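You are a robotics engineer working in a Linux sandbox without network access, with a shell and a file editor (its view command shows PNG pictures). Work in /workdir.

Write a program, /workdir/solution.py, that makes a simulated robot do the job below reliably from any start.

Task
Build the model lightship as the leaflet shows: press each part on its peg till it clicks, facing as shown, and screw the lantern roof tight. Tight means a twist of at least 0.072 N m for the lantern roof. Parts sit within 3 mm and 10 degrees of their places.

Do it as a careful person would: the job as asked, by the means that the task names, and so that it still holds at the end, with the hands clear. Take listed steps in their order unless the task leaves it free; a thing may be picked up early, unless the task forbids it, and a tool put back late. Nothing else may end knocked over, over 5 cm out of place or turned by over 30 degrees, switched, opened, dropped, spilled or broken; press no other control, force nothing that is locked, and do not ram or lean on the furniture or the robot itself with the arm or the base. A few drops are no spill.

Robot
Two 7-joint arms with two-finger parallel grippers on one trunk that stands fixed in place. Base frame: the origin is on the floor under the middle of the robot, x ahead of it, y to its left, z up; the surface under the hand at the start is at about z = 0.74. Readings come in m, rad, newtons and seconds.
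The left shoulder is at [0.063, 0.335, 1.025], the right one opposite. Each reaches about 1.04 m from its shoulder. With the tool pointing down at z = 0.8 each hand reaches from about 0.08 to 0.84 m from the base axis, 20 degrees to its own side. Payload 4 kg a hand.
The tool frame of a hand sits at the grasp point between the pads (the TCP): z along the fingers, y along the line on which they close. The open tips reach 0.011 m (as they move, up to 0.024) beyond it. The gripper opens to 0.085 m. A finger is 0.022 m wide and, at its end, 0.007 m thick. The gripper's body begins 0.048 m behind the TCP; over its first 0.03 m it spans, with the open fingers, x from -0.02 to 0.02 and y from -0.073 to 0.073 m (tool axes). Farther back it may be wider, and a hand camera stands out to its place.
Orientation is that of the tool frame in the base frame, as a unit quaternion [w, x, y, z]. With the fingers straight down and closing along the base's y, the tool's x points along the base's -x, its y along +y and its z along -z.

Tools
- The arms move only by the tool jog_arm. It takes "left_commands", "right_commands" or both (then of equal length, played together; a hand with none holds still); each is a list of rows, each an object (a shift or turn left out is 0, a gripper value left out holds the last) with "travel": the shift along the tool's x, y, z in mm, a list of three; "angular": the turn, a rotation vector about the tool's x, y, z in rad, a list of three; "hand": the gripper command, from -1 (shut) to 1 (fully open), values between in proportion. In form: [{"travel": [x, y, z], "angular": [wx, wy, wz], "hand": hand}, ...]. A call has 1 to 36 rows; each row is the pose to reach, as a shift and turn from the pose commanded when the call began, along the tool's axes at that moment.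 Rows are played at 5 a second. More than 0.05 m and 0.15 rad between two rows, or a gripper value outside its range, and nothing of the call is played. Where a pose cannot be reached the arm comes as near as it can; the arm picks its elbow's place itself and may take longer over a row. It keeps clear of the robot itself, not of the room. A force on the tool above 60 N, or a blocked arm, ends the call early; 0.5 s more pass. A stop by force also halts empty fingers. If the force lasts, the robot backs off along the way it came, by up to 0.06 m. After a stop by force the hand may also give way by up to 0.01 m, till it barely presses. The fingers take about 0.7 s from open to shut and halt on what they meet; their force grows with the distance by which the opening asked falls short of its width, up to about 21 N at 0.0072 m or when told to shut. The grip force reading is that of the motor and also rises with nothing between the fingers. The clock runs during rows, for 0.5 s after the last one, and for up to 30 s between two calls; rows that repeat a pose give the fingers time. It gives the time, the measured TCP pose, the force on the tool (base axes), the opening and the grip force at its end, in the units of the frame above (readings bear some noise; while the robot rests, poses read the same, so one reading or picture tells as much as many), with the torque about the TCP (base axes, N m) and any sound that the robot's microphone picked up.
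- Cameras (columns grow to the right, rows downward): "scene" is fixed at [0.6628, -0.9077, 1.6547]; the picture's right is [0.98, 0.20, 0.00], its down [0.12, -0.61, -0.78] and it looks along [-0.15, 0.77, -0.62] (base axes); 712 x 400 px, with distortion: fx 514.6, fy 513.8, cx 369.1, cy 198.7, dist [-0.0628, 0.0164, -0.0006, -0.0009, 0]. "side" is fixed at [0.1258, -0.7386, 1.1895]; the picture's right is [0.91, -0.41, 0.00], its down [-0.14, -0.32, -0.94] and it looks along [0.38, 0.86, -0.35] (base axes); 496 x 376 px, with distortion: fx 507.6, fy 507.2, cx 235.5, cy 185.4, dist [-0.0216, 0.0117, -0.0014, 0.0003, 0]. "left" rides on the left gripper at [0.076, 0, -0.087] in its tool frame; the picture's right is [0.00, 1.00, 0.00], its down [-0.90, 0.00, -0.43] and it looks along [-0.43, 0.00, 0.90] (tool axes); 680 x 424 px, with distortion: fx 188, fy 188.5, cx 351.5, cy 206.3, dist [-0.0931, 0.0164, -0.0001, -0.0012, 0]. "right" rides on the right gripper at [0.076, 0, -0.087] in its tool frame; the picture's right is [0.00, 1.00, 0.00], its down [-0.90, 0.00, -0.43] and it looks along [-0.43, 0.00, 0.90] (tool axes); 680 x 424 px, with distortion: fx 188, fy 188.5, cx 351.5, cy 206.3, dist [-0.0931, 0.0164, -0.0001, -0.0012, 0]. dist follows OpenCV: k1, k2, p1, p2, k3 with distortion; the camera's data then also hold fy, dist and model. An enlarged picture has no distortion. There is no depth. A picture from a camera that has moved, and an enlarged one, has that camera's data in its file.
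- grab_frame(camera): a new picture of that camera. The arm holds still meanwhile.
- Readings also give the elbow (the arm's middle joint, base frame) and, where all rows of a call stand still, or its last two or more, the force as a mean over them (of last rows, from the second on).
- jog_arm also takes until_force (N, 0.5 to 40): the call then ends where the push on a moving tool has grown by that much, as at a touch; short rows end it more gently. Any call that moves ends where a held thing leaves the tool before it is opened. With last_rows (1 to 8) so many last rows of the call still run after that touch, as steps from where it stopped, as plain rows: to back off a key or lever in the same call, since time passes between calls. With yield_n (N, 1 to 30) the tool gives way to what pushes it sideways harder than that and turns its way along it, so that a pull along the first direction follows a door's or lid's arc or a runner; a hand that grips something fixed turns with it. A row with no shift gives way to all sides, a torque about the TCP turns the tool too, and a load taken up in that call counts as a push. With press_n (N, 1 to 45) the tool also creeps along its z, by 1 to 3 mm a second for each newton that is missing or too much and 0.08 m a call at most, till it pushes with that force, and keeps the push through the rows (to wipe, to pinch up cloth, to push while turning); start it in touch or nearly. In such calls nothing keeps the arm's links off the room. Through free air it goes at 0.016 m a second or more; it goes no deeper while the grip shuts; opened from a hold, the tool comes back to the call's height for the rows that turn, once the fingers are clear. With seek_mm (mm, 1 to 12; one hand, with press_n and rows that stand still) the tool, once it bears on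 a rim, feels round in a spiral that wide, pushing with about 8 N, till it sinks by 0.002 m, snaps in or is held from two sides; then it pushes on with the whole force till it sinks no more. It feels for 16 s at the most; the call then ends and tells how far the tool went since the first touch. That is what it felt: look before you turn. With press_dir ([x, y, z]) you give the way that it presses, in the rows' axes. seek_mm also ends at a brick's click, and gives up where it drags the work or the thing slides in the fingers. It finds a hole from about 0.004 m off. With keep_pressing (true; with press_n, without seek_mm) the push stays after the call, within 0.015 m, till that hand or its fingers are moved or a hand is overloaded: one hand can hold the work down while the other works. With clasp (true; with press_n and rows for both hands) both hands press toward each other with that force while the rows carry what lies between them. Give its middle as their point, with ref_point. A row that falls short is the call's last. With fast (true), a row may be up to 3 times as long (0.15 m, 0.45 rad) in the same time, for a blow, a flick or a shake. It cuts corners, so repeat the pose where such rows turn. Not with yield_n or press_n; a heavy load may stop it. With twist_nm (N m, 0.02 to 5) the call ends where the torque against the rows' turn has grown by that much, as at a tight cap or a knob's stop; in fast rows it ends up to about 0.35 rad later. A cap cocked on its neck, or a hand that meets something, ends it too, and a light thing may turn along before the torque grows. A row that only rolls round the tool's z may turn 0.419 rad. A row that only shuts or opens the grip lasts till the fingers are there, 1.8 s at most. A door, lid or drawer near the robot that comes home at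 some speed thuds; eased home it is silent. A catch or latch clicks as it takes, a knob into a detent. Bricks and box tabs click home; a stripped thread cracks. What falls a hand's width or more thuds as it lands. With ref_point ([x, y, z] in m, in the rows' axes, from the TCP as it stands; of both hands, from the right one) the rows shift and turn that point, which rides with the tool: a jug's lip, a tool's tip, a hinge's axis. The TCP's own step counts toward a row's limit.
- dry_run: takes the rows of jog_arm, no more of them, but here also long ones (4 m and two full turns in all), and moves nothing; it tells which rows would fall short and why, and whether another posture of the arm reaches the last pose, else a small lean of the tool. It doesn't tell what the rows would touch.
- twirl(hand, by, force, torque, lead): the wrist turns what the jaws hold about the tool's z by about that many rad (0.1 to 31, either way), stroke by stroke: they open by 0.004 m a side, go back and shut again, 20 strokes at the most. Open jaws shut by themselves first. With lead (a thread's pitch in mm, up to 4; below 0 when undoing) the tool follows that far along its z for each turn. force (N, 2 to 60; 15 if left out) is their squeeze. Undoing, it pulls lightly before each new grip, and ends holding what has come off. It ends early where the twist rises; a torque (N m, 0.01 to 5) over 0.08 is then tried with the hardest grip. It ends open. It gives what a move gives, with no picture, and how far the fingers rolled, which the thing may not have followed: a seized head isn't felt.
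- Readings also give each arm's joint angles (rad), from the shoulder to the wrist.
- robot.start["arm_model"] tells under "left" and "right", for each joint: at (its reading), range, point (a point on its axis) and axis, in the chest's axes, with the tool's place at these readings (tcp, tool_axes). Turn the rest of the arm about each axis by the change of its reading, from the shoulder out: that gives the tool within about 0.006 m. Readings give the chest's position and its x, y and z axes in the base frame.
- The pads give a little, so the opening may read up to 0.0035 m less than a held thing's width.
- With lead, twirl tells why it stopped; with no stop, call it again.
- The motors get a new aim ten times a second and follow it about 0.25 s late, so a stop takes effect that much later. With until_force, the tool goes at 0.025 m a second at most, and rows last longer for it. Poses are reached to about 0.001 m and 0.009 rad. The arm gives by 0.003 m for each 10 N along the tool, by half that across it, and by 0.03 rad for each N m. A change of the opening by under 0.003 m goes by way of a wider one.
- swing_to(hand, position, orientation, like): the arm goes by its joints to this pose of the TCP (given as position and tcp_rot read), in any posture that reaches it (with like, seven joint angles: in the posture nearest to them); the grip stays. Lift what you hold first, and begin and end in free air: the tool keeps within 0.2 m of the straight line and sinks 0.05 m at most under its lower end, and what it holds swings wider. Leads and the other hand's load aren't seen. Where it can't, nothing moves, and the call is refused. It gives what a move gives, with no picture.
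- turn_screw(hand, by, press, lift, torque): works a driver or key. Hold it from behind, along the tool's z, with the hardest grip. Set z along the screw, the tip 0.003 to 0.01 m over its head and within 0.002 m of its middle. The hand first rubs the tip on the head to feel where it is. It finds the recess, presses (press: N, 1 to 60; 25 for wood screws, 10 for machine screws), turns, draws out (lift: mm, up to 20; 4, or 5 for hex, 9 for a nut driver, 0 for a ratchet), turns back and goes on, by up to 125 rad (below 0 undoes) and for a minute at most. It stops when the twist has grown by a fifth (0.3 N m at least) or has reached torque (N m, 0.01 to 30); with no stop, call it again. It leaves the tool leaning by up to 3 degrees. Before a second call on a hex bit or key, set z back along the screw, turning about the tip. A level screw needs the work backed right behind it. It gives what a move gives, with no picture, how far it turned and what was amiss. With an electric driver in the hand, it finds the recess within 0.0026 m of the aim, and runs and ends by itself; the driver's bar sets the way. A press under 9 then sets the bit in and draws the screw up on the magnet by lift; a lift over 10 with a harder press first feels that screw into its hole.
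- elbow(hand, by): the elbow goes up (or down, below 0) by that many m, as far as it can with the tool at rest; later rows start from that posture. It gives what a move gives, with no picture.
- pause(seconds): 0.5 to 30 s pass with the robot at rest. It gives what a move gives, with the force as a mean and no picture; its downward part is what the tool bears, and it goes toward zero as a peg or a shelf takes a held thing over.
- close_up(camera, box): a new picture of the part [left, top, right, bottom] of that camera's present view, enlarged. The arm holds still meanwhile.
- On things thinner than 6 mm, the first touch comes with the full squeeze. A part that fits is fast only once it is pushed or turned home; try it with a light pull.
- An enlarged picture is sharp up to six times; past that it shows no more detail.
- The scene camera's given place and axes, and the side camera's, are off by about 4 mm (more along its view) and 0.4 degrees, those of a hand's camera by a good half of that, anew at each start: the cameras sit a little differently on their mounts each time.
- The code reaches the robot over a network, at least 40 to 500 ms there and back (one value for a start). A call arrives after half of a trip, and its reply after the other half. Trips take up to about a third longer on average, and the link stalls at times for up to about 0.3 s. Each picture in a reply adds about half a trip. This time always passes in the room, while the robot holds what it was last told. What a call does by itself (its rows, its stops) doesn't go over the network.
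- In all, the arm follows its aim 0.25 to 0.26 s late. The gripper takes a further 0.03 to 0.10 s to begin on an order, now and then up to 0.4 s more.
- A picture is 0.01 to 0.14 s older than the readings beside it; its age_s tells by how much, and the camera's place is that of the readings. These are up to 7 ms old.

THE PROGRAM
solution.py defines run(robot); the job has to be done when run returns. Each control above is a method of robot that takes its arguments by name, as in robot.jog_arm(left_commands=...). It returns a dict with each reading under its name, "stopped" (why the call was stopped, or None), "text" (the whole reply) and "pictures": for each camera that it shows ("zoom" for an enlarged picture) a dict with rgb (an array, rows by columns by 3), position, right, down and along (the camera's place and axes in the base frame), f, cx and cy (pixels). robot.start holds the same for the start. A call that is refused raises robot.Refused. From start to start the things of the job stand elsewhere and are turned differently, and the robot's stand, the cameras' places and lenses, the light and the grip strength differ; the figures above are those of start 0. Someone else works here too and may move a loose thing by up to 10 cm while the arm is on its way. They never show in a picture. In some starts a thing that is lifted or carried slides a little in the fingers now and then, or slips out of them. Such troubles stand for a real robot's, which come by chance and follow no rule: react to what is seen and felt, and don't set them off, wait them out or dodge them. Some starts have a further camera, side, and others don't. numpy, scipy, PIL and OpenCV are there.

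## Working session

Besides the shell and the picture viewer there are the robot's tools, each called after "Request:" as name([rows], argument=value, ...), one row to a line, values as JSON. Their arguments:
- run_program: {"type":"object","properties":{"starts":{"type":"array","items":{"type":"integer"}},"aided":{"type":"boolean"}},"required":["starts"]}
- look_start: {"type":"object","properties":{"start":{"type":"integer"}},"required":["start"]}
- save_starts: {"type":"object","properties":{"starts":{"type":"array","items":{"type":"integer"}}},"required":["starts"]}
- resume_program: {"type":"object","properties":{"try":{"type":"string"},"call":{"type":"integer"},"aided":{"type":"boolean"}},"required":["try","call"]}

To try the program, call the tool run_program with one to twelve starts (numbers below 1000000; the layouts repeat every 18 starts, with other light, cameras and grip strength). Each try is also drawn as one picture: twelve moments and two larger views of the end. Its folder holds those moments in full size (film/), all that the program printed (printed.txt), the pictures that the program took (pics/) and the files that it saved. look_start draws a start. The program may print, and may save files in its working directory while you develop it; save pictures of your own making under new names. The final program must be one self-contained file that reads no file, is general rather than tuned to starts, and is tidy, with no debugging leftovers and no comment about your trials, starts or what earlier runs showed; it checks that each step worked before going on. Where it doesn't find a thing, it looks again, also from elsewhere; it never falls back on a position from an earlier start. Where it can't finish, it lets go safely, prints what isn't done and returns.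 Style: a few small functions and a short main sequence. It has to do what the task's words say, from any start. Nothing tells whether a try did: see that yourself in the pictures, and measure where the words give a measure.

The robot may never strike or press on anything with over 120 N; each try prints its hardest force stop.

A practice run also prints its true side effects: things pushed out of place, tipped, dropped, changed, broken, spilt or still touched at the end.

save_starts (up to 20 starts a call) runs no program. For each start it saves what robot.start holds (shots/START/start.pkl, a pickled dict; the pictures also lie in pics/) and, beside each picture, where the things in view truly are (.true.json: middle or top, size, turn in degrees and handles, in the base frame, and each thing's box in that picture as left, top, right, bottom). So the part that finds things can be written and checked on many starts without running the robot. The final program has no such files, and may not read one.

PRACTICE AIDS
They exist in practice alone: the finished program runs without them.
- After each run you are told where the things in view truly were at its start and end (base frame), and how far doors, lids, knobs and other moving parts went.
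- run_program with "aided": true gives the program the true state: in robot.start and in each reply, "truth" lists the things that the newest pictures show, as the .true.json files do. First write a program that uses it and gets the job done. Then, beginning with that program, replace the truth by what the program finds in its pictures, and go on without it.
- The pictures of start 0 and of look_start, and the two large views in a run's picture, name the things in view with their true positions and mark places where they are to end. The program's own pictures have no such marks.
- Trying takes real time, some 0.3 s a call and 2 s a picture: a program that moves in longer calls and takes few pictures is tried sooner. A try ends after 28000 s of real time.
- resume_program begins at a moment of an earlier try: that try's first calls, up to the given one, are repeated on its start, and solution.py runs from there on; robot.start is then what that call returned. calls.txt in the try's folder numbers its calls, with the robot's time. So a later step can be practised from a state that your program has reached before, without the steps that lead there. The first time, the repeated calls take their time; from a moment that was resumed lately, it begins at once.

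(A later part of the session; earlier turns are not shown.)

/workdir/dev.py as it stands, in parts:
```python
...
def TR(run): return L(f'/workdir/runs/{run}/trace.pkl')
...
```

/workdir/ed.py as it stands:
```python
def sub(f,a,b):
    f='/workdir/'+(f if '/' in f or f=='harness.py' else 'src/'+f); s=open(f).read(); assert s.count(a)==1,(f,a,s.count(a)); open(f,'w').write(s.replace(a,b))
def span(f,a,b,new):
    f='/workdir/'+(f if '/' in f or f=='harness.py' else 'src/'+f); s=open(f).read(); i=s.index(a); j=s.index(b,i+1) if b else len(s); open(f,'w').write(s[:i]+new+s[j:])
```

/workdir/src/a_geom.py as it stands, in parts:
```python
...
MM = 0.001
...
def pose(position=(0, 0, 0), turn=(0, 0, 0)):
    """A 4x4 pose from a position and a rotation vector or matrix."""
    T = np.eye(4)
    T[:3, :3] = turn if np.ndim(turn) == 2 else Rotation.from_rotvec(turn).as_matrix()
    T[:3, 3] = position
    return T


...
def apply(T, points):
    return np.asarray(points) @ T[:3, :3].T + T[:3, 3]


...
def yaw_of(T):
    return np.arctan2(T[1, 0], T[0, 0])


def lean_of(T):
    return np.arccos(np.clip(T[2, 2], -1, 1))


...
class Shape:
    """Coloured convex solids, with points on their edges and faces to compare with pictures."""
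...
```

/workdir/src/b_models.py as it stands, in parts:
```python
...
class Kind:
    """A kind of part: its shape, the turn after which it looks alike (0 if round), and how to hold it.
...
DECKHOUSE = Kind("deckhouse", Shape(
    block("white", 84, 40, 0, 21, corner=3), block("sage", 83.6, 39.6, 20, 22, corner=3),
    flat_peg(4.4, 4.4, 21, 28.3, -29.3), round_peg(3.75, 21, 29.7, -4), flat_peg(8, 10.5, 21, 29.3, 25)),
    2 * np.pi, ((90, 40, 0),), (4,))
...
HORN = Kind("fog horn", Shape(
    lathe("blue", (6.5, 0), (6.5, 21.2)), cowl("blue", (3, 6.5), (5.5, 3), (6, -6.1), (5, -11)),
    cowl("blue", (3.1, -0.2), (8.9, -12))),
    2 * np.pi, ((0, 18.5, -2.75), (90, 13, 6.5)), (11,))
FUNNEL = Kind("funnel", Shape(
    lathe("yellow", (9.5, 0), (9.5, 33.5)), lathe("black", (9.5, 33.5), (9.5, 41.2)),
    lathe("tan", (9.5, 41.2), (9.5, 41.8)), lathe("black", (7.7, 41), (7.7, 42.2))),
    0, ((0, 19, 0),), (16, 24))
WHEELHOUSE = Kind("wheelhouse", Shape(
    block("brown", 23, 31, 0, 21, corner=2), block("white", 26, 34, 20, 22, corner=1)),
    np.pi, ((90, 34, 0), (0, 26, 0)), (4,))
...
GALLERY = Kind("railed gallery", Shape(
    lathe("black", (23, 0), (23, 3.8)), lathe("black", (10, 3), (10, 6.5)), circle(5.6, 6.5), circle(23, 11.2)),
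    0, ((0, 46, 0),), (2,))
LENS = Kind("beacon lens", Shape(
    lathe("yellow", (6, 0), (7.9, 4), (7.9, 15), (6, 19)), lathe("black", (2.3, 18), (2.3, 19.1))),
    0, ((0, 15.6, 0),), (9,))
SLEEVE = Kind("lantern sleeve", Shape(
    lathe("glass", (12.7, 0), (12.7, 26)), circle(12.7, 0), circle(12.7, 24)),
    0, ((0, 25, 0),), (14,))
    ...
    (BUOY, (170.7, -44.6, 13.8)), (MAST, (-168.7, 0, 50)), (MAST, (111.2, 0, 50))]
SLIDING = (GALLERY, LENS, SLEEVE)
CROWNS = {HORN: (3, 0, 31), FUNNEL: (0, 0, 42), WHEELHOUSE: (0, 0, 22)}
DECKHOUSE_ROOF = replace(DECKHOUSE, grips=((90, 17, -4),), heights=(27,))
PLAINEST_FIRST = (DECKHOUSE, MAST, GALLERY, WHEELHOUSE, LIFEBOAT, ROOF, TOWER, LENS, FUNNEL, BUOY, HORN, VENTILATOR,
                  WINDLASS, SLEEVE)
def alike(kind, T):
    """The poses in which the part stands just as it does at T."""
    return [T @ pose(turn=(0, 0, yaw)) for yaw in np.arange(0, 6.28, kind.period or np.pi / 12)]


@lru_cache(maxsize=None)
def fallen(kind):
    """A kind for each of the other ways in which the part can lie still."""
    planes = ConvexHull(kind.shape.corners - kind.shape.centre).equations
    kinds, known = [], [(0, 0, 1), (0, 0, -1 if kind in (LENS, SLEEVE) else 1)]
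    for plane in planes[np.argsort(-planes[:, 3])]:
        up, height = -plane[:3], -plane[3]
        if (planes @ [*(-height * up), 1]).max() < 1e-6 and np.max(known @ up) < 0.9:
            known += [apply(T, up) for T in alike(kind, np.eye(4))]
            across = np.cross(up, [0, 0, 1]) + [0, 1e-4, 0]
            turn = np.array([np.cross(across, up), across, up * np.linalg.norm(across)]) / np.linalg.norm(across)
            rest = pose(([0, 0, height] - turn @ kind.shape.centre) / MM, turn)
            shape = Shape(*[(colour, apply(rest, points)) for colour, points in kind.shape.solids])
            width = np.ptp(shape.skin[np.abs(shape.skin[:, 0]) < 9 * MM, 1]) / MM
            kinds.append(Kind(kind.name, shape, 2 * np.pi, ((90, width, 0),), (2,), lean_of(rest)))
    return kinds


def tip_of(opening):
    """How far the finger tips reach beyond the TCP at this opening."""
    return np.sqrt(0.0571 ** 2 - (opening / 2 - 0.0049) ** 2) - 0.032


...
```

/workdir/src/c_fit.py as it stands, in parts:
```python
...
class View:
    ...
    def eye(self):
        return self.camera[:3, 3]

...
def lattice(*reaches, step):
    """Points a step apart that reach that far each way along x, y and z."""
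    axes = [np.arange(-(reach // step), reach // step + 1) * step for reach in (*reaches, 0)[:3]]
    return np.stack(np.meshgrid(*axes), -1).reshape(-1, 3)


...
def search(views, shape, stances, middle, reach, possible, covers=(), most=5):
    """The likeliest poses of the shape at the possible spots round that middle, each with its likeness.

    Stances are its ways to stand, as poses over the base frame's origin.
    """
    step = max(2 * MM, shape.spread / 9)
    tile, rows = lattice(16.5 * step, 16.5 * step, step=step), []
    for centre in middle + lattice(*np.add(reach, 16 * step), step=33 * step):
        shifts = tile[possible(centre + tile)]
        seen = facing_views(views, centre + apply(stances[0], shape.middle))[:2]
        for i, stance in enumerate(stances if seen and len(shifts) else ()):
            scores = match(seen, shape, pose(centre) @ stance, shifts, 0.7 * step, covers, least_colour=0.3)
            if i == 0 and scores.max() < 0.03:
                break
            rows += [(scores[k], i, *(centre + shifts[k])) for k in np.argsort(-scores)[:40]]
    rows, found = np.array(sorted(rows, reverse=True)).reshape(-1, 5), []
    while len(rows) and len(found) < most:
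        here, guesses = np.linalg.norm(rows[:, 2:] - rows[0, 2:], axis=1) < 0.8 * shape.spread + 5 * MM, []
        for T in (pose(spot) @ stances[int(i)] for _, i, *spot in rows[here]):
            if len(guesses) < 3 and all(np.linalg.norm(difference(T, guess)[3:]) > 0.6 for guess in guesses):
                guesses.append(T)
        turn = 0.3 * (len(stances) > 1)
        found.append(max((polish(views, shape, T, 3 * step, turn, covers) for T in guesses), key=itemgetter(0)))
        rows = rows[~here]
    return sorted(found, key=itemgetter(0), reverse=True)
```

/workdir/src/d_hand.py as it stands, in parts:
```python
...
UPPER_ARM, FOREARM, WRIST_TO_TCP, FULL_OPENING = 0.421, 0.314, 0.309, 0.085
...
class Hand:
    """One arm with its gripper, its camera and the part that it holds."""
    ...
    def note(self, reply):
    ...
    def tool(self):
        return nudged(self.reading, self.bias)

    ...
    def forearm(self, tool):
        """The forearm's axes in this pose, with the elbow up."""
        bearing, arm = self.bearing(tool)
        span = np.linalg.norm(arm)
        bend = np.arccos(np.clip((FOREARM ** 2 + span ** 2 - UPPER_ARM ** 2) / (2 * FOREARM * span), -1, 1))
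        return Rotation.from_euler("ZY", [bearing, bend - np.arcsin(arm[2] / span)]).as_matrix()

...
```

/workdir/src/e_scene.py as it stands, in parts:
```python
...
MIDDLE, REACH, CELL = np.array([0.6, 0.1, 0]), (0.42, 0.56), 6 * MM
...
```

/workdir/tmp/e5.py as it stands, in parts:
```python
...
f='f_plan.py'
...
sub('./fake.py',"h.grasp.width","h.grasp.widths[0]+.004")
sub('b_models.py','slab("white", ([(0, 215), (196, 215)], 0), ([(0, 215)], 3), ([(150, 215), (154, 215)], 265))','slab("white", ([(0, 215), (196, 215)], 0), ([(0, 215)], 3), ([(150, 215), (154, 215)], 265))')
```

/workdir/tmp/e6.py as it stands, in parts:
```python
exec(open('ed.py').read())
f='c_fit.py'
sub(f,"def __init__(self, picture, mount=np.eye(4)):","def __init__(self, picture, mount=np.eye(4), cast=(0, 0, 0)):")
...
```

```bash
cd /workdir; cat src/h_work.py src/z_main.py harness.py; cat dev.py; cat ed.py; cat fake.py; cat tplan.py
```

```text
# ---------------------------------------------------------------- handling parts

# Where to try a part on its peg, in mm toward the camera and across: the camera judges the first less well.
TRIALS = [(0, 0), (0, 0), (0.7, 0), (-0.7, 0), (0, 0.5), (0, -0.5), (1.4, 0), (-1.4, 0)]


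def pick_up(hand, part, grasp):
    tool = part.pose @ grasp.tool
    hand.grasp = grasp
    if hand.move(raised(tool, 0.03), tool, **GENTLY):
        raise Mishap(f"the fingers met something beside the {part.kind.name}")
    hand.settle(tool, within=MM)
    hand.grip(0)
    trace("grip", hand=hand, tool=tool)  #D
    if not grasp.widths[0] < hand.opening < grasp.widths[1]:
        raise Mishap(f"the fingers missed the {part.kind.name}")
    view = hand.look(part.box(5 * MM))
    hand.part, hand.held = part, inverse(hand.tool) @ part.pose
    sight_load(hand, view)
    hand.move(raised(hand.tool, 0.02), step=10 * MM)


def let_go(hand):
    """Open the fingers and draw them off upward."""
    grasp, hand.part, hand.grasp = hand.grasp, None, None
    hand.grip(grasp.opening)
    hand.move(raised(hand.tool, 0.05), step=15 * MM)


def set_down(hand, scene, goal):
    """Stand the held part on the table."""
    travel(hand, scene, raised(goal, 0.015) @ inverse(hand.held))
    hand.move(raised(goal, -0.006) @ inverse(hand.held), step=1.5 * MM, until_force=3)
    hand.part.pose = upright([*hand.part.pose[:2, 3], TABLE], yaw_of(hand.part.pose))
    let_go(hand)


def viewpoint(hand, scene, goal):
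    """A pose over the seat from which both the held part and its peg can be seen."""
    peg, points = scene.peg(), scene.obstacles(hand.part)
    top = apply(goal, peg.corners[peg.corners[:, 2] > peg.high[2] - 0.1 * MM])
    back = -upright((0, 0, 0), yaw_of(goal @ inverse(hand.held)))[:3, 0]
    poses = [raised(pose(back * behind * MM) @ goal, peg.high[2] + rise * MM)
             for rise, behind in ((20, 0), (32, 0), (32, 15), (45, 30))]
    for T in poses:
        tool = T @ inverse(hand.held)
        if not hand.part.shape.hides(apply(inverse(T), top), (inverse(T) @ tool @ CAMERA)[:3, 3], 3 * MM).any():
            if T is poses[0] or clearance(hand, tool, points) > 8 * MM:
                return tool
    return poses[0] @ inverse(hand.held)


def aim(hand, scene):
    """Bring the held part over its peg and look at the two together; returns the part's goal."""
    part = hand.part
    for _ in range(3):
        stance = best_stance(hand.grasp, alike(part.kind, scene.seat()), scene.obstacles(part))[1]
        if stance is None:
            break
        spin = inverse(scene.seat()) @ stance
        travel(hand, scene, viewpoint(hand, scene, stance))
        view = hand.look(np.vstack([part.box(4 * MM), Thing(scene.peg(), scene.seat()).box(12 * MM)]))
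        sight_load(hand, view)
        if sight_ship(hand, scene, view, [hand.fingers(), (part.shape, part.pose)]) > 0.3:
            return scene.seat() @ spin
        hand.move(raised(hand.tool, scene.skyline(part) + 0.03 - part.pose[2, 3]))
        scene.find_ship([hand.look(scene.ship.box(0.05))])
    raise Mishap("the ship is not where it was")


def push_down(hand, goal, depth, force, step):
    """Lower the held part to that height over its goal, or till it bears; returns the height that it got to."""
    hand.move(raised(goal, depth) @ inverse(hand.held), step=step, until_force=force)
    trace("push", hand=hand, goal=goal, force=force)  #D
    return hand.part.pose[2, 3] - goal[2, 3]


def thread_on(hand, goal, length):
    """Get the held part's hole over a peg of that length."""
    ahead = upright((0, 0, 0), yaw_of(hand.tool))[:3, :2]
    for trial in TRIALS:
        spot = pose(ahead @ trial * MM) @ goal
        above = raised(spot, length + 1.5 * MM) @ inverse(hand.held)
        hand.move(pose([*above[:2, 3], max(above[2, 3], hand.tool[2, 3])], above[:3, :3]), above, step=12 * MM)
        hand.settle(above, hand.held[:3, 3])
        trace("above", hand=hand, goal=goal, trial=trial)  #D
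        if push_down(hand, spot, length - 6 * MM, 4 if hand.part.kind in SLIDING else 7, 0.8 * MM) < length - 2.5 * MM:
            return
        hand.move(raised(hand.tool, 2 * MM))
    raise Mishap(f"the {hand.part.kind.name} does not go on its peg")


def press_home(hand, goal):
    """Push the part down its peg till it clicks, or bears if it is one that only slides on."""
    for force in (10, 14, 18, 22):
        line = pose([*hand.part.pose[:2, 3], goal[2, 3]], hand.part.pose[:3, :3])
        low = push_down(hand, line, -8 * MM, force, MM) < 1.5 * MM
        if "pop" in hand.heard:
            hand.move(raised(hand.tool, 4 * MM))
            hand.heard = ""
        elif low and ("snap" in hand.heard or hand.part.kind in SLIDING and hand.reply["stopped"]):
            return
    if "snap" not in hand.heard:
        raise Mishap(f"the {hand.part.kind.name} does not go home")


def screw_tight(hand, goal):
    """Set the roof on its thread, take it from as straight above as the arm can, and turn it till it is tight."""
    push_down(hand, goal, -3 * MM, 6, MM)
    rim, hand.part = apply(hand.part.pose, [0, 0, 4.5 * MM]), None
    hand.grip(hand.grasp.opening)
    tools = (pose(rim, pointing(hand.bearing(hand.tool)[0], tilt)) @ pose([0, 0, -0.014]) for tilt in np.arange(0, 0.1, 0.01))
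    hand.move(min(tools, key=lambda tool: max(hand.strain(tool), 0.98)), step=5 * MM)
    trace("plumb", hand=hand)  #D
    for _ in range(4):
        hand.note(hand.robot.twirl(hand=hand.side, by=8 * np.pi, force=15, torque=0.11, lead=0.7))
        trace("twirl", hand=hand)  #D
        if "torque" in (hand.reply["stopped"] or ""):
            return
    raise Mishap("the lantern roof does not get tight")


def check_seated(hand, scene, part):
    covers = [hand.fingers()]
    view = hand.look(Thing(part.shape, scene.seat()).box(15 * MM))
    whole = Shape(*scene.ship.shape.solids, *shifted(part.shape.solids, scene.steps[0][1]))
    ship = sweep([view], whole, scene.ship.pose, (5 * MM, 5 * MM), 0, covers)
    scene.ship.pose = fit([view], whole, ship, leeway((2, 2, 0.02), (1e-4, 1e-4, 0.003)), covers, MM)
    trace("after", hand=hand, view=view, scene=scene, part=part, covers=covers)  #D


def mount(hand, scene):
    """Fit the held part to the ship."""
    part, goal = hand.part, aim(hand, scene)
    hand.heard = ""
    thread_on(hand, goal, scene.peg().high[2])
    if part.kind is ROOF:
        screw_tight(hand, goal)
    else:
        press_home(hand, goal)
    let_go(hand)
    check_seated(hand, scene, part)
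    scene.build(part)


def advance(hands, scene):
    """Make one move toward getting the next part mounted."""
    kind = scene.steps[0][0]
    move = min([Move()] + [plan(hands, scene, part) for part in scene.loose(kind)], key=attrgetter("cost"))
    trace("plan", move=move, scene=scene)  #D
    if not move.part:
        raise Mishap(f"no {kind.name} is in sight and in reach")
    part, hand = move.part, move.grasp.hand
    park([other for other in hands if other is not hand], scene)
    part.pose = move.start
    travel(hand, scene, over(part, move.grasp), move.grasp.opening)
    sight_part(hand, scene, part)
    if np.linalg.norm(difference(part.pose, move.start) / np.repeat([5 * MM, 0.2], 3)) > 1:
        return
    pick_up(hand, part, move.grasp)
    if move.final:
        mount(hand, scene)
    else:
        set_down(hand, scene, move.goal)


def free_hands(hands, scene):
    """Put down whatever the hands still hold, and draw them off."""
    for hand in hands:
        if hand.part and hand.opening > 2 * MM:
            spot = scene.free_spot(np.array([0.36, 0.12 * hand.sign, TABLE]), hand.part)
            stances = [upright(spot, yaw) for yaw in np.arange(0, 6.28, np.pi / 12)]
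            set_down(hand, scene, best_stance(hand.grasp, stances, scene.obstacles(hand.part))[1])
        elif hand.grasp:
            let_go(hand)


# ---------------------------------------------------------------- the job

def build(robot, hands, scene):
    """Work through the leaflet's steps, with several goes at each."""
    goes, upset = 0, False
    while scene.steps and goes < 8:
        left = len(scene.steps)
        try:
            free_hands(hands, scene)
            if upset:
                look_again(hands, scene, 0.035 * (-1) ** goes)
            checkpoint(hands, scene, goes)  #D
            upset = False
            advance(hands, scene)
        except (Mishap, robot.Refused) as mishap:
            print(mishap)
            upset = True
            trace("mishap", hands=hands, scene=scene, goes=goes)  #D
        goes = goes + 1 if len(scene.steps) == left else 0


def run(robot):
    hands = [Hand(robot, "left"), Hand(robot, "right")]
    for hand in reversed(hands):
        hand.unfold()
    scene = Scene(survey(hands))
    trace("scene", scene=scene)  #D
    build(robot, hands, scene)
    park(hands, scene)
    if scene.steps:
        print("not mounted:", ", ".join(kind.name for kind, _ in scene.steps))


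# ---- development harness
import pickle, time, traceback, os, json, sys
TRACE=[]; CALLS=[]; CTX={'n0':0}
KINDS={k.name:k for k,_ in STEPS}
def mm(x): return '['+' '.join('%.1f'%v for v in np.ravel(x)*1e3)+']'
def deg(a): return '%.1f'%np.degrees(a)
class Proxy:
    def __init__(s,r): s.r=r; s.start=r.start; s.Refused=r.Refused
    def __getattr__(s,name):
        def call(**kw):
            try: rep=getattr(s.r,name)(**kw)
            except s.Refused as e: CALLS.append((name,kw,{'refused':str(e)})); print('REFUSED',name,e); raise
            CALLS.append((name,kw,rep)); CTX['t']=rep.get('t',CTX.get('t'))
            if rep.get('truth'): CTX['truth']=rep['truth']
            odd={k:v for k,v in rep.items() if not k.startswith(('left_','right_','left joints','right joints','chest','stopped in row','head pan','hardest','stops so')) and k not in('t','text','stopped','truth','pictures') and v!='snap'}
            st=rep.get('stopped')
            if st and 'as was asked' in st: st=None
            if (odd or st) and name not in('twirl','close_up'): print('   !',ncall(),name,st or '',odd or '')
            return rep
        return call
def ncall(): return CTX['n0']+len(CALLS)
def pack(scene):
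    return dict(ship=scene.ship.pose,leaflet=scene.leaflet.pose,done=len(STEPS)-len(scene.steps),parts=[(p.kind.name,p.pose) for p in scene.parts],racks=[r.pose for r in scene.racks],blocked=scene.blocked,clutter=scene.clutter)
def built(n): return Shape(*HULL.solids,*[s for k,p in STEPS[:n] for s in shifted(k.shape.solids,p)])
def unpack(d):
    s=Scene.__new__(Scene); s.ship=Thing(built(d['done']),d['ship']); s.leaflet=Thing(LEAFLET,d['leaflet']); s.steps=list(STEPS[d['done']:]); s.false_finds=[]
    s.parts=[Thing(KINDS[n].shape,T,KINDS[n]) for n,T in d['parts']]; s.racks=[Thing(RACK,T) for T in d['racks']]; s.blocked,s.clutter=d['blocked'],d['clutter']
    return s
def checkpoint(hands,scene,goes):
    n=len(STEPS)-len(scene.steps)
    TRACE.append(dict(tag='state',call=ncall(),scene=pack(scene),hands=[(h.mount,h.bias,h.cast) for h in hands],goes=goes))
    if n>=CTX.get('stop',99): raise KeyboardInterrupt
def true_of(kind,T):
    c=[t for t in CTX.get('truth',[]) if t['name'].endswith(kind.name)]
    if not c: return ''
    m=apply(T,kind.shape.middle); t=min(c,key=lambda t:np.linalg.norm(t['centre'][:2]-m[:2]))
    return ' vs true '+mm(m-t['centre'])+(' '+deg(wrap(yaw_of(T)-np.radians(t['yaw']),kind.period)) if kind.period else '')+(f" TILT {t['tilt']}" if t['tilt']>1 else '')
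def trace(tag,**k):
    h=k.get('hand'); v=k.get('view'); e=dict(tag=tag,call=ncall()); o=None
    if h is not None:
        e.update(side=h.side,tool=h.tool,opening=h.opening,mount=h.mount,cast=h.cast,held=h.held,t=h.reply['t']); ax=upright((0,0,0),yaw_of(h.tool))[:3,:3]
        F=h.reply[h.side+'_wrist_force']
    if v is not None: e['view']=max(i for i,c in enumerate(CALLS) if c[0]=='close_up')
    if 'part' in k: p=k['part']; e.update(kind=p.kind.name,pose=p.pose)
    if 'scene' in k: sc=k['scene']; e.update(ship=sc.ship.pose,done=len(STEPS)-len(sc.steps))
    if tag=='scene':
        e['scene']=pack(sc); want=[kk.name for kk,_ in sc.steps]
        for p in sc.parts: want.remove(p.kind.name)
        o=f"ship {mm(sc.ship.pose[:2,3])} {deg(yaw_of(sc.ship.pose))} missing {want} t {CTX['t']} real {time.time()-CTX['t0']:.0f}"
    elif tag=='plan':
        m=k['move']; g=m.grasp; n=len(STEPS)-len(sc.steps)
        print(f'== {n} {sc.steps[0][0].name} call {ncall()} t {CTX.get("t")} real {time.time()-CTX["t0"]:.0f}',*([] if g is None else [g.hand.side,'final' if m.final else 'RELAY',f'cost {m.cost:.1f} tilt {deg(np.pi-lean_of(g.tool))} w {mm([g.widths[1]-.004,g.opening])} head',deg(yaw_of(m.start@g.tool)),deg(yaw_of(m.goal@g.tool)),'at',mm(m.start[:2,3])]))
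        if g: e.update(grasp=g.tool,start=m.start,goal=m.goal,final=m.final)
    elif tag=='pre':
        f=e['found']=k['found']; o=' '.join('%.2f'%s for s,_ in f)+(f" d {mm((f[0][1]-p.pose)[:2,3])} {deg(wrap(yaw_of(f[0][1])-yaw_of(p.pose),p.kind.period or 1e-6))}{true_of(p.kind,f[0][1])}" if f else '')
    elif tag=='grip': o=f"{mm(h.opening)} off {mm(difference(h.tool,k['tool'])[:3]@ax)} F {F}"
    elif tag=='load':
        T=e['T']=k['T']; o=f"d {mm((T-p.pose)[:3,3]@ax)} {mm(difference(T,p.pose)[3:]@ax)} like {likeness([v],p.shape,T,k['covers']):.2f} open {mm(h.opening)}{true_of(p.kind,T)}"
    elif tag=='ship':
        e['peg']=k['peg']; cov=k['covers']
        o=f"d {mm((sc.seat()-k['before'])[:2,3])} like {likeness([v],sc.ship.shape,sc.ship.pose,cov):.2f} peg {mm((k['peg']-sc.seat())[:3,3]@ax)} sup {support(v,sc.peg(),k['peg'],cov+[(sc.around_seat(False),sc.seat())]):.2f}"
    elif tag in('above','push'):
        e.update(goal=k['goal'],pose=h.part.pose,F=F); o=f"{k.get('trial',k.get('force'))} {mm((h.part.pose-k['goal'])[:3,3]@ax)} F {F} {'' if h.reply['stopped'] or tag=='above' else 'free'} {h.heard}"
    elif tag=='plumb': o=f'tilt {deg(np.pi-lean_of(h.tool))} strain {h.strain(h.tool):.2f} {h.reply[h.side+"_joint angles"]}'
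    elif tag=='twirl': o=f"z {mm(h.tool[2,3]-TABLE)} M {h.reply[h.side+'_moment']} {({a:b for a,b in h.reply.items() if a in('fingers rolled','strokes','heard','stopped')})}"
    elif tag=='after':
        cov=k['covers']+[(sc.ship.shape,sc.ship.pose)]; T=fit([v],p.shape,sweep([v],p.shape,sc.seat(),(1e-4,1e-4,8*MM),0,cov),leeway((.1,.1,2),(1e-4,1e-4,.1)),cov,MM)
        o=f"like {likeness([v],p.shape,sc.seat(),cov):.2f} dz {mm((T-sc.seat())[2,3])} {likeness([v],p.shape,T,cov):.2f}{true_of(p.kind,sc.seat())}"
    TRACE.append(e)
    if o is not None: print('  ',tag,o)
    if tag=='mishap' and k['goes']>=CTX.get('halt',99): raise KeyboardInterrupt
_run=run
def run(robot):
    CTX['t0']=time.time(); robot=Proxy(robot)
    try:
        if os.path.exists('/workdir/cfg.json'): CTX.update(json.load(open('/workdir/cfg.json')))
        if robot.start.get('t',1)>0:
            d=pickle.load(open(f"/workdir/runs/{CTX['try']}/trace.pkl",'rb')); st=[e for e in d['trace'] if e['tag']=='state' and e['call']<=CTX['call']][-1]; CTX['d']=d
            CTX['n0']=CTX['call']; now=robot.pause(seconds=0.5); robot.start={**d['start'],**{k:v for k,v in now.items() if k!='pictures'}}
            hands=[Hand(robot,'left'),Hand(robot,'right')]
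            for h,(m,b,c) in zip(hands,st['hands']): h.mount,h.bias,h.cast=m,b,c
            scene=unpack(st['scene'])
            if 'exp' in CTX: exec(open(CTX['exp']).read(),globals()); experiment(robot,hands,scene)
            else: build(robot,hands,scene); park(hands,scene)
        else: _run(robot)
    except KeyboardInterrupt: print('halted')
    except Exception: print(traceback.format_exc())
    pickle.dump(dict(trace=TRACE,calls=CALLS,start=dict(robot.start)),open('trace.pkl','wb')); print('calls',ncall(),'t',CTX.get('t'),'real',round(time.time()-CTX['t0']))
import glob,pickle,json,os,sys,time
from PIL import Image
for f in sorted(glob.glob('/workdir/src/*.py')): exec(compile(open(f).read(),f,'exec'))
np.set_printoptions(suppress=True,linewidth=200,precision=3)
def draw(view,items,covers=(),up=1):
    im=cv2.resize(view.rgb,None,fx=up,fy=up,interpolation=cv2.INTER_CUBIC) if up!=1 else view.rgb.copy()
    for k,(shape,T) in enumerate(items):
        _,px,nn=drawn(view,seen_edges(view,shape,T,covers,1500),T)
        for p in px: cv2.circle(im,tuple(int(v) for v in ((p+.5)*up-.5)*16),14,[(255,0,255),(0,255,255),(255,255,0)][k%3],-1,cv2.LINE_AA,4)
    return im
def sheet(ims,out='/workdir/v/t.png',cols=3,scale=1):
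    ims=[cv2.resize(i,None,fx=scale,fy=scale,interpolation=cv2.INTER_AREA) if scale!=1 else i for i in ims]
    h=max(i.shape[0] for i in ims); w=max(i.shape[1] for i in ims)
    W=np.zeros((h*((len(ims)+cols-1)//cols),w*cols,3),'u1')
    for k,i in enumerate(ims): W[h*(k//cols):h*(k//cols)+i.shape[0],w*(k%cols):w*(k%cols)+i.shape[1]]=i
    Image.fromarray(W).save(out)
def L(f): return pickle.load(open(f,'rb'))
def orthoim(v,x,y,z,half,S,yaw=0):
    n=np.arange(-int(half[0]/S),int(half[0]/S)+1)*S; m=np.arange(-int(half[1]/S),int(half[1]/S)+1)*S
    X,Y=np.meshgrid(n,-m)
    P=apply(upright((x,y,z),yaw),np.stack([X,Y,0*X],-1))
    px=v.pixels(P).astype('f4')
    return cv2.remap(v.rgb,px[...,0],px[...,1],cv2.INTER_CUBIC)
def grid(im,S,step=0.005):
    im=im.copy(); h,w=im.shape[:2]; cx,cy=(w-1)/2,(h-1)/2
    for k in range(-100,101):
        x=int(round(cx+k*step/S)); y=int(round(cy-k*step/S))
        if 0<=x<w:
            im[:,x]=im[:,x]*0.7+(75 if k%2==0 else 30)
            if k%2==0: cv2.putText(im,str(round(k*step*1000)),(x+2,12),0,0.38,(255,255,0))
        if 0<=y<h:
            im[y]=im[y]*0.7+(75 if k%2==0 else 30)
            if k%2==0: cv2.putText(im,str(round(k*step*1000)),(2,y-2),0,0.38,(255,255,0))
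    return im
M0L=pose(np.array([-1.341,-2.235,0.185])*1e-3,np.array([-3.765,0.059,3.417])*1e-3)
def D(s): return L(glob.glob(f'/workdir/runs/01[12]_start{s}/data.pkl')[0])
def TR(run): return L(f'/workdir/runs/{run}/trace.pkl')
def built(n): return Shape(*HULL.solids,*[s for k,p in STEPS[:n] for s in shifted(k.shape.solids,p)])
KINDS={k.name:k for k,_ in STEPS}
def VW(d,e): return View(d['calls'][e['view']][2]['pictures']['zoom'],e['mount'],e.get('cast',(0,0,0)))
def SV(d,k=0):
    """the views of the k-th survey"""
    m=[e for e in d['trace'] if e['tag']=='state'][0]['hands']
    return [View(r['pictures']['zoom'],*m[a['camera']=='right'][::2]) for n,a,r in d['calls'] if n=='close_up' and a['box']==[216,40,488,210]][16*k:16*k+16]
def FG(e): return fingers(round(e['opening']/MM)),e['tool']
def unpack(d):
    s=Scene.__new__(Scene); s.ship=Thing(built(d['done']),d['ship']); s.leaflet=Thing(LEAFLET,d['leaflet']); s.steps=list(STEPS[d['done']:]); s.false_finds=[]
    s.parts=[Thing(KINDS[n].shape,T,KINDS[n]) for n,T in d['parts']]; s.racks=[Thing(RACK,T) for T in d['racks']]; s.blocked,s.clutter=d['blocked'],d['clutter']
    return s
def HANDS(n=0):
    class R: start=L(f'/workdir/shots/{n}/start.pkl')
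    return [Hand(R,'left'),Hand(R,'right')]
def trace(*a,**k): pass
def OV(s):
    """old surveys, with their casts"""
    M=L('/workdir/tmp/mounts.pkl'); log=[e for e in D(s)['log'] if e['tag']=='survey']; out=[]
    for side in('left','right'):
        ps=[e['pic'] for e in log if e['side']==side]; c=np.vstack([View(p).chroma[::4,::4].reshape(-1,3) for p in ps]); g=c[(c[:,0]<-.2)&(c[:,1]-c[:,0]>.2),:2]
        out+=[View(p,M[s,side],(*(np.median(g,0)-[-.345,-.005]),0)) for p in ps]
    return out
def sub(f,a,b):
    f='/workdir/'+(f if '/' in f or f=='harness.py' else 'src/'+f); s=open(f).read(); assert s.count(a)==1,(f,a,s.count(a)); open(f,'w').write(s.replace(a,b))
def span(f,a,b,new):
    f='/workdir/'+(f if '/' in f or f=='harness.py' else 'src/'+f); s=open(f).read(); i=s.index(a); j=s.index(b,i+1) if b else len(s); open(f,'w').write(s[:i]+new+s[j:])
"""kinematic stand-in to catch plain errors: python fake.py START"""
import sys,os,pickle,numpy as np
import solution as S
from solution import *
class Fake:
    class Refused(Exception): pass
    def __init__(s,n):
        s.start=pickle.load(open(f'/workdir/shots/{n}/start.pkl','rb'))
        s.T={k:Hand(s,k).tool for k in('left','right')}; s.o={k:.085 for k in s.T}; s.t=0; s.hands=None
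    def rep(s,**more):
        r=dict(s.start); r['t']=round(s.t,1); r.pop('pictures'); r.pop('arm_model')
        for k,T in s.T.items():
            q=Rotation.from_matrix(T[:3,:3]).as_quat(); r[k+'_position']=T[:3,3].tolist(); r[k+'_tcp_rot']=[q[3],*q[:3]]; r[k+'_opening']=s.o[k]
            h=HANDS[k]; r[k+'_elbow']=apply(T,[0,0,-WRIST_TO_TCP])-FOREARM*h.forearm(T)[:,0]
        return r|more
    def jog_arm(s,left_commands=None,right_commands=None,**kw):
        more={}
        for k,rows in(('left',left_commands),('right',right_commands)):
            if rows:
                assert len(rows)<=36; T0=s.T[k]; h=HANDS[k]
                for r in rows:
                    T=T0@pose(np.array(r['travel'])*MM,r['angular']); d=difference(T,s.T[k]); assert np.linalg.norm(d[:3])<.05 and np.linalg.norm(d[3:])<.15,d
                    if h.strain(T)>1.04: print('      strain',k,round(h.strain(T),2),T[:3,3].round(2))
                    s.T[k]=T; s.t+=max(.2,np.linalg.norm(d[:3])/.025 if 'until_force' in kw else 0)
                    if 'hand' in r: s.o[k]=(r['hand']+1)/2*.085 if r['hand']>-1 else h.grasp.widths[0]+.004
                s.t+=.7
                if kw.get('until_force',0)>=10: more.update(heard='snap',stopped='as was asked')
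        return s.rep(**more)
    def swing_to(s,hand,position,orientation,like=None):
        s.T[hand]=pose(position,Rotation.from_quat([*orientation[1:],orientation[0]]).as_matrix()); s.t+=7; return s.rep()
    def twirl(s,**k): return s.rep(stopped='torque')
    def pause(s,seconds): s.t+=seconds+.2; return s.rep()
    def close_up(s,camera,box):
        assert 0<=box[0]<box[2]<680 and 0<=box[1]<box[3]<424,box
        C=s.T[camera]@CAMERA; k=680/(box[2]-box[0]); s.t+=.3
        return dict(pictures={'zoom':dict(rgb=np.full((423,680,3),100,'u1'),position=C[:3,3],right=C[:3,0],down=C[:3,1],along=C[:3,2],f=188*k,cx=(351.5-box[0])*k,cy=(206.3-box[1])*k)})
HANDS={}
init=Hand.__init__
def ini(h,r,side): init(h,r,side); HANDS[side]=h
Hand.__init__=ini; Hand.calibrate=lambda h,v,w:h.__dict__.update(mount=np.eye(4),cast=(0,0,0))
n=int(sys.argv[1]); d=pickle.load(open(f'/workdir/tmp/found{n}.pkl','rb'))
Scene.__init__=lambda s,v:s.__dict__.update(unpack(d).__dict__)
sw=S.sweep
S.sweep=lambda views,shape,T,*a,**k:(sw(views,shape,T,*a,**k) if QUICK else 0,T)[1]
QUICK=len(sys.argv)>2
S.likeness=lambda *a,**k:.9
sp=S.sight_part
def sight(hand,scene,part):
    S.search=lambda *a,**k:[(.9,part.pose)]; sp(hand,scene,part)
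S.sight_part=sight
os.makedirs(f'/workdir/tmp/f{n}',exist_ok=True); os.chdir(f'/workdir/tmp/f{n}'); S.run(Fake(n))
exec(open('dev.py').read())
for s in map(int,sys.argv[1:]):
    sc=unpack(L(f'tmp/found{s}.pkl')); H=HANDS(s); o=f'{s}:'; t0=time.time()
    while sc.steps:
        k=sc.steps[0][0]; m=min([Move()]+[plan(H,sc,p) for p in sc.loose(k)],key=attrgetter('cost'))
        if not m.part: o+=f' NONE {k.name} {sc.loose(k)[0].pose[:2,3]};'; sc.build(sc.loose(k)[0]); continue
        if m.cost>8: o+=f' {k.name[:8]} {"" if m.final else "RELAY "}{m.cost:.0f} t{np.degrees(np.pi-lean_of(m.grasp.tool)):.0f} w{m.grasp.widths[1]*1e3-4:.0f};'
        if m.final: sc.build(m.part)
        else: m.part.pose=m.goal
        if time.time()-t0>400: break
    print(o,'%.0fs'%(time.time()-t0),flush=True)
```

```bash
cd /workdir; cat tmp/exp.py; ls runs | tail -12; cat > tmp/e1.py <<'E'
exec(open('dev.py').read())
for r in ['016_start19','016_start20','016_start21','016_start22','016_start23']:
    d=TR(r); H=[Hand(type('R',(),{'start':d['start']}),s) for s in('left','right')]
    sc=[e for e in d['trace'] if e['tag']=='scene'][0]['scene']; b=sc['blocked']
    ys=(np.arange(len(b))-len(b)//2)*CELL+MIDDLE[1]; wall=ys[b.mean(1)<.6].max()
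    rows=[]
    for i,(n,a,rep) in enumerate(d['calls']):
        if 'left_elbow' in rep and (a.get('hand')=='left' or 'left_commands' in a):
            h=H[0]; h.note(rep); top=apply(h.tool,[0,0,-WRIST_TO_TCP])-FOREARM*h.forearm(h.tool)[:,0]
            rows.append((i+1,rep['left_elbow'][1],top[1],np.linalg.norm(top-rep['left_elbow']),h.tool[0,3],h.tool[1,3],np.degrees(yaw_of(h.tool))))
    rows=np.array(rows); print(r,'wall',round(wall,3),'max elbow y',rows[:,1].max(),'n over',(rows[:,1]>wall-.115).sum(),'of',len(rows),'aside pct',np.percentile(rows[:,1]-rows[:,2],[0,10,50,90,100]))
    if r.endswith('23'):
        k=rows[:,1].argmax(); print(rows[k-8:k+6])
E
export OMP_NUM_THREADS=1 OPENBLAS_NUM_THREADS=1; python tmp/e1.py; grep -n "==" runs/016_start23/printed.txt | cut -c1-170
```

```text
def say(h,tag):
    r=h.reply; tr={t['name'][-6:]:round(t['centre'][2]*1e3,1) for t in r.get('truth',[]) if t['name'].endswith(('deckhouse','funnel','wheelhouse','horn'))}
    print(tag,r['t'],mm(h.tool[:3,3]),r[h.side+'_wrist_force'],r[h.side+'_moment'],mm(h.opening),r.get('heard'),'ST' if r['stopped'] else '',tr)
def experiment(robot,hands,scene):
    h=hands[0]; say(h,'start'); m=CTX['mode']
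    if m=='same':
        h.move(raised(h.tool,-.0106),step=MM,until_force=10); say(h,'push')
        h.grip(.024); say(h,'open')
        h.move(raised(h.tool,-.03),step=2*MM,until_force=8); say(h,'roof')
        h.move(raised(h.tool,.01)); say(h,'up')
    if m=='top':
        h.grip(.033); say(h,'open')
        h.move(raised(h.tool,.036),step=10*MM); h.grip(0); say(h,'shut')
        h.move(raised(h.tool,-.03),step=2*MM,until_force=8); say(h,'top')
        h.move(raised(h.tool,.01)); say(h,'up')
    if m=='relax':
        h.grip(.026); say(h,'open'); h.grip(0); say(h,'shut')
        h.move(raised(h.tool,-.0106),step=MM,until_force=10); say(h,'push')
    if m=='position':
        for k in range(6): h.move(raised(h.tool,-.001*(1+k/2)),step=.5*MM); say(h,'push')
    if m=='light':
        h.grip(.026); say(h,'open'); h.grip(.0165); say(h,'shut'); print(h.reply['left_finger_force'])
        h.move(raised(h.tool,-.0106),step=MM,until_force=10); say(h,'push')
015_start18
015_start26
016_start19
016_start20
016_start21
016_start22
016_start23
016_start24
017_start22
018_start22
019_start22
020_start22
016_start19 wall 0.478 max elbow y 0.3573 n over 0 of 196 aside pct [-0.14  -0.054 -0.007  0.022  0.055]
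016_start20 wall 0.478 max elbow y 0.3663 n over 2 of 154 aside pct [-0.112 -0.079 -0.034  0.004  0.06 ]
016_start21 wall 0.478 max elbow y 0.3935 n over 6 of 200 aside pct [-0.099 -0.06  -0.03   0.004  0.058]
016_start22 wall 0.526 max elbow y 0.3595 n over 0 of 151 aside pct [-0.134 -0.035 -0.001  0.028  0.069]
016_start23 wall 0.478 max elbow y 0.4351 n over 14 of 201 aside pct [-0.103 -0.061 -0.019  0.012  0.076]
[[ 172.       0.276    0.242    0.036    0.62     0.166  -88.217]
 [ 173.       0.278    0.242    0.037    0.619    0.167  -88.055]
 [ 174.       0.278    0.241    0.038    0.618    0.166  -88.217]
 [ 175.       0.279    0.242    0.038    0.619    0.166  -88.055]
 [ 176.       0.276    0.242    0.036    0.619    0.166  -88.217]
 [ 177.       0.279    0.242    0.038    0.619    0.167  -88.055]
 [ 178.       0.282    0.247    0.037    0.62     0.167  -88.217]
 [ 181.       0.431    0.367    0.065    0.584    0.402 -124.307]
 [ 182.       0.435    0.367    0.069    0.59     0.395 -124.563]
 [ 185.       0.423    0.368    0.056    0.593    0.393 -124.455]
 [ 186.       0.423    0.368    0.056    0.593    0.393 -124.455]
 [ 187.       0.424    0.366    0.06     0.594    0.393 -124.456]
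 [ 188.       0.334    0.335    0.002    0.36     0.341   -0.115]
 [ 189.       0.333    0.335    0.002    0.361    0.34     0.459]]
2:== 0 windlass call 40 t 48.9 real 517 left final cost 3.2 tilt 0.0 w [16.0 30.0] head 24.5 2.2 at [468.0 233.0]
18:== 1 deckhouse call 80 t 136.6 real 642 left final cost 0.9 tilt 0.0 w [40.0 54.0] head -20.9 92.3 at [454.6 170.6]
29:== 2 ventilator call 106 t 183.2 real 726 right final cost 0.4 tilt 0.0 w [13.6 27.6] head 36.0 2.4 at [485.2 2.7]
39:== 3 ventilator call 129 t 224.4 real 789 left final cost 1.6 tilt 0.0 w [13.6 27.6] head -48.9 2.4 at [339.3 259.0]
49:== 4 lifeboat call 155 t 266.6 real 853 left final cost 0.8 tilt 0.0 w [15.6 29.6] head 83.9 -87.7 at [629.4 324.7]
59:== 5 lifeboat call 180 t 307.3 real 919 left final cost 1.7 tilt 0.0 w [15.6 29.6] head -124.2 -87.6 at [586.9 398.9]
66:== 5 lifeboat call 223 t 357.8 real 1087 left final cost 1.7 tilt 0.0 w [15.6 29.6] head -123.9 -87.7 at [586.1 399.5]
76:== 6 fog horn call 248 t 424.5 real 1169 left final cost 4.5 tilt 8.0 w [18.5 32.5] head -46.0 2.4 at [360.5 195.5]
86:== 7 funnel call 270 t 459.3 real 1224 left final cost 2.5 tilt 0.0 w [19.0 33.0] head -90.0 -87.7 at [760.0 291.1]
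96:== 8 wheelhouse call 295 t 496.1 real 1279 left final cost 0.5 tilt 0.0 w [34.0 48.0] head -63.2 -87.7 at [418.5 71.8]
106:== 9 light tower call 320 t 533.1 real 1335 left final cost 0.3 tilt 0.0 w [24.5 38.5] head -45.0 -27.6 at [335.0 94.5]
116:== 10 railed gallery call 342 t 569.5 real 1394 right final cost 0.6 tilt 0.0 w [46.0 60.0] head 15.0 32.3 at [486.6 -175.4]
126:== 11 beacon lens call 368 t 614.7 real 1481 right final cost 3.3 tilt 0.0 w [15.6 29.6] head 30.0 32.4 at [410.3 -78.4]
136:== 12 lantern sleeve call 394 t 655.7 real 1551 right final cost 1.0 tilt 0.0 w [25.0 39.0] head 30.0 32.4 at [592.0 -306.1]
150:== 12 lantern sleeve call 462 t 753.7 real 1794 right final cost 1.0 tilt 0.0 w [25.0 39.0] head 30.0 32.3 at [368.7 -120.7]
160:== 13 lantern roof call 488 t 822.9 real 1889 right final cost 1.7 tilt 0.0 w [29.6 43.6] head 30.0 32.4 at [350.9 -214.7]
173:== 14 buoy call 517 t 957.6 real 2131 right final cost 0.2 tilt 0.0 w [18.0 32.0] head 30.0 32.4 at [477.1 -108.4]
183:== 15 mast call 543 t 997.3 real 2205 right final cost 4.7 tilt 16.0 w [12.0 26.0] head 15.0 47.4 at [606.1 -240.4]
193:== 16 mast call 567 t 1038.9 real 2272 right final cost 0.2 tilt 0.0 w [12.0 26.0] head 15.0 32.4 at [542.2 -240.3]
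```

```bash
cd /workdir; rm -rf src_old3; cp -r src src_old3; cat > tmp/edit1.py <<'E'
exec(open('/workdir/ed.py').read())
# ---- models
span('b_models.py','SLIDING = ','PLAINEST_FIRST','''SLIDING = (GALLERY, LENS, SLEEVE)
# The deckhouse and its parts are pressed from above: the fingers' opening, and the x and height of the spot.
CROWNS = {HORN: (0, 3, 31), FUNNEL: (0, 0, 42), WHEELHOUSE: (0, 0, 22), DECKHOUSE: (28, -4, 22)}
''')
span('b_models.py','@lru_cache(maxsize=None)\ndef fallen','def tip_of','''@lru_cache(maxsize=None)
def fallen(kind):
    """A kind for each of the other ways in which the part can lie still."""
    planes = ConvexHull(kind.shape.corners - kind.shape.centre).equations
    kinds, known = [], [(0, 0, 1), (0, 0, -1 if kind in (LENS, SLEEVE) else 1)]
    for plane in planes[np.argsort(-planes[:, 3])]:
        up, height = -plane[:3], -plane[3]
        if (planes @ [*(-height * up), 1]).max() < 1e-6 and np.max(known @ up) < 0.9:
            known += [apply(T, up) for T in alike(kind, np.eye(4))]
            across = np.cross(up, [0, 0, 1]) + [0, 1e-4, 0]
            turn = np.array([np.cross(across, up), across, up * np.linalg.norm(across)]) / np.linalg.norm(across)
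            rest = pose(([0, 0, height] - turn @ kind.shape.centre) / MM, turn)
            shape = Shape(*[(colour, apply(rest, points)) for colour, points in kind.shape.solids])
            feet = shape.corners[shape.corners[:, 2] < 0.3 * MM, 0]
            width = np.ptp(shape.skin[np.abs(shape.skin[:, 0]) < 9 * MM, 1]) / MM
            if min(feet.max(), -feet.min()) > 0.3 * height:
                kinds.append(Kind(kind.name, shape, 2 * np.pi, ((90, width, 0), (90, width, 6)), (1.5,), lean_of(rest)))
    return kinds


''')
sub('c_fit.py','step = max(2 * MM, shape.spread / 9)\n    tile, rows = lattice(16.5 * step, 16.5 * step, step=step), []','step = shape.grain\n    tile, rows = lattice(16.5 * step, 16.5 * step, step=step), []')
E
python tmp/edit1.py; cat > tmp/e2.py <<'E'
exec(open('dev.py').read())
for k in PLAINEST_FIRST:
    print(k.name,round(k.shape.grain*1e3,1),[(int(np.degrees(f.lean)),round(f.grips[0][1],1),(f.shape.low*1e3).round().astype(int).tolist()[:2],(f.shape.high*1e3).round().astype(int).tolist()) for f in fallen(k)])
E
python tmp/e2.py
```

```text
deckhouse 5.1 [(179, np.float64(40.0), [-42, -20], [42, 20, 30]), (90, np.float64(84.0), [-15, -42], [15, 42, 40]), (90, np.float64(84.0), [-15, -42], [15, 42, 40])]
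mast 2.0 [(90, np.float64(5.9), [-37, -7], [71, 7, 14])]
railed gallery 2.2 [(180, np.float64(45.8), [-23, -23], [23, 23, 11])]
wheelhouse 2.3 [(180, np.float64(34.0), [-13, -17], [13, 17, 22]), (85, np.float64(34.0), [-16, -17], [8, 17, 26]), (85, np.float64(26.0), [-16, -13], [8, 13, 34])]
lifeboat 2.5 [(180, np.float64(15.4), [-22, -8], [22, 8, 15]), (82, np.float64(44.7), [-10, -22], [6, 22, 15])]
lantern roof 2.0 [(128, np.float64(29.5), [-17, -15], [13, 15, 29])]
light tower 2.0 [(94, np.float64(26.5), [-37, -15], [71, 15, 30])]
beacon lens 2.0 [(90, np.float64(15.7), [-10, -8], [10, 8, 16])]
funnel 2.0 [(90, np.float64(18.9), [-21, -9], [21, 9, 19]), (180, np.float64(19.0), [-10, -10], [10, 10, 42])]
buoy 2.0 [(106, np.float64(17.9), [-15, -9], [19, 9, 20])]
fog horn 2.0 [(90, np.float64(20.1), [-18, -9], [16, 11, 17]), (90, np.float64(20.1), [-18, -11], [16, 9, 17]), (90, np.float64(17.6), [-18, -9], [16, 9, 18]), (70, np.float64(20.9), [-20, -8], [18, 13, 21]), (70, np.float64(20.8), [-20, -13], [18, 8, 21])]
ventilator 2.0 [(90, np.float64(15.5), [-18, -7], [16, 9, 16]), (90, np.float64(15.9), [-18, -9], [16, 7, 16]), (90, np.float64(15.8), [-18, -8], [16, 8, 14]), (80, np.float64(16.6), [-19, -7], [16, 10, 17]), (80, np.float64(17.2), [-19, -10], [16, 7, 17])]
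windlass 2.0 [(90, np.float64(16.0), [-9, -8], [11, 8, 24])]
lantern sleeve 2.0 [(90, np.float64(25.3), [-13, -13], [13, 13, 25])]
```

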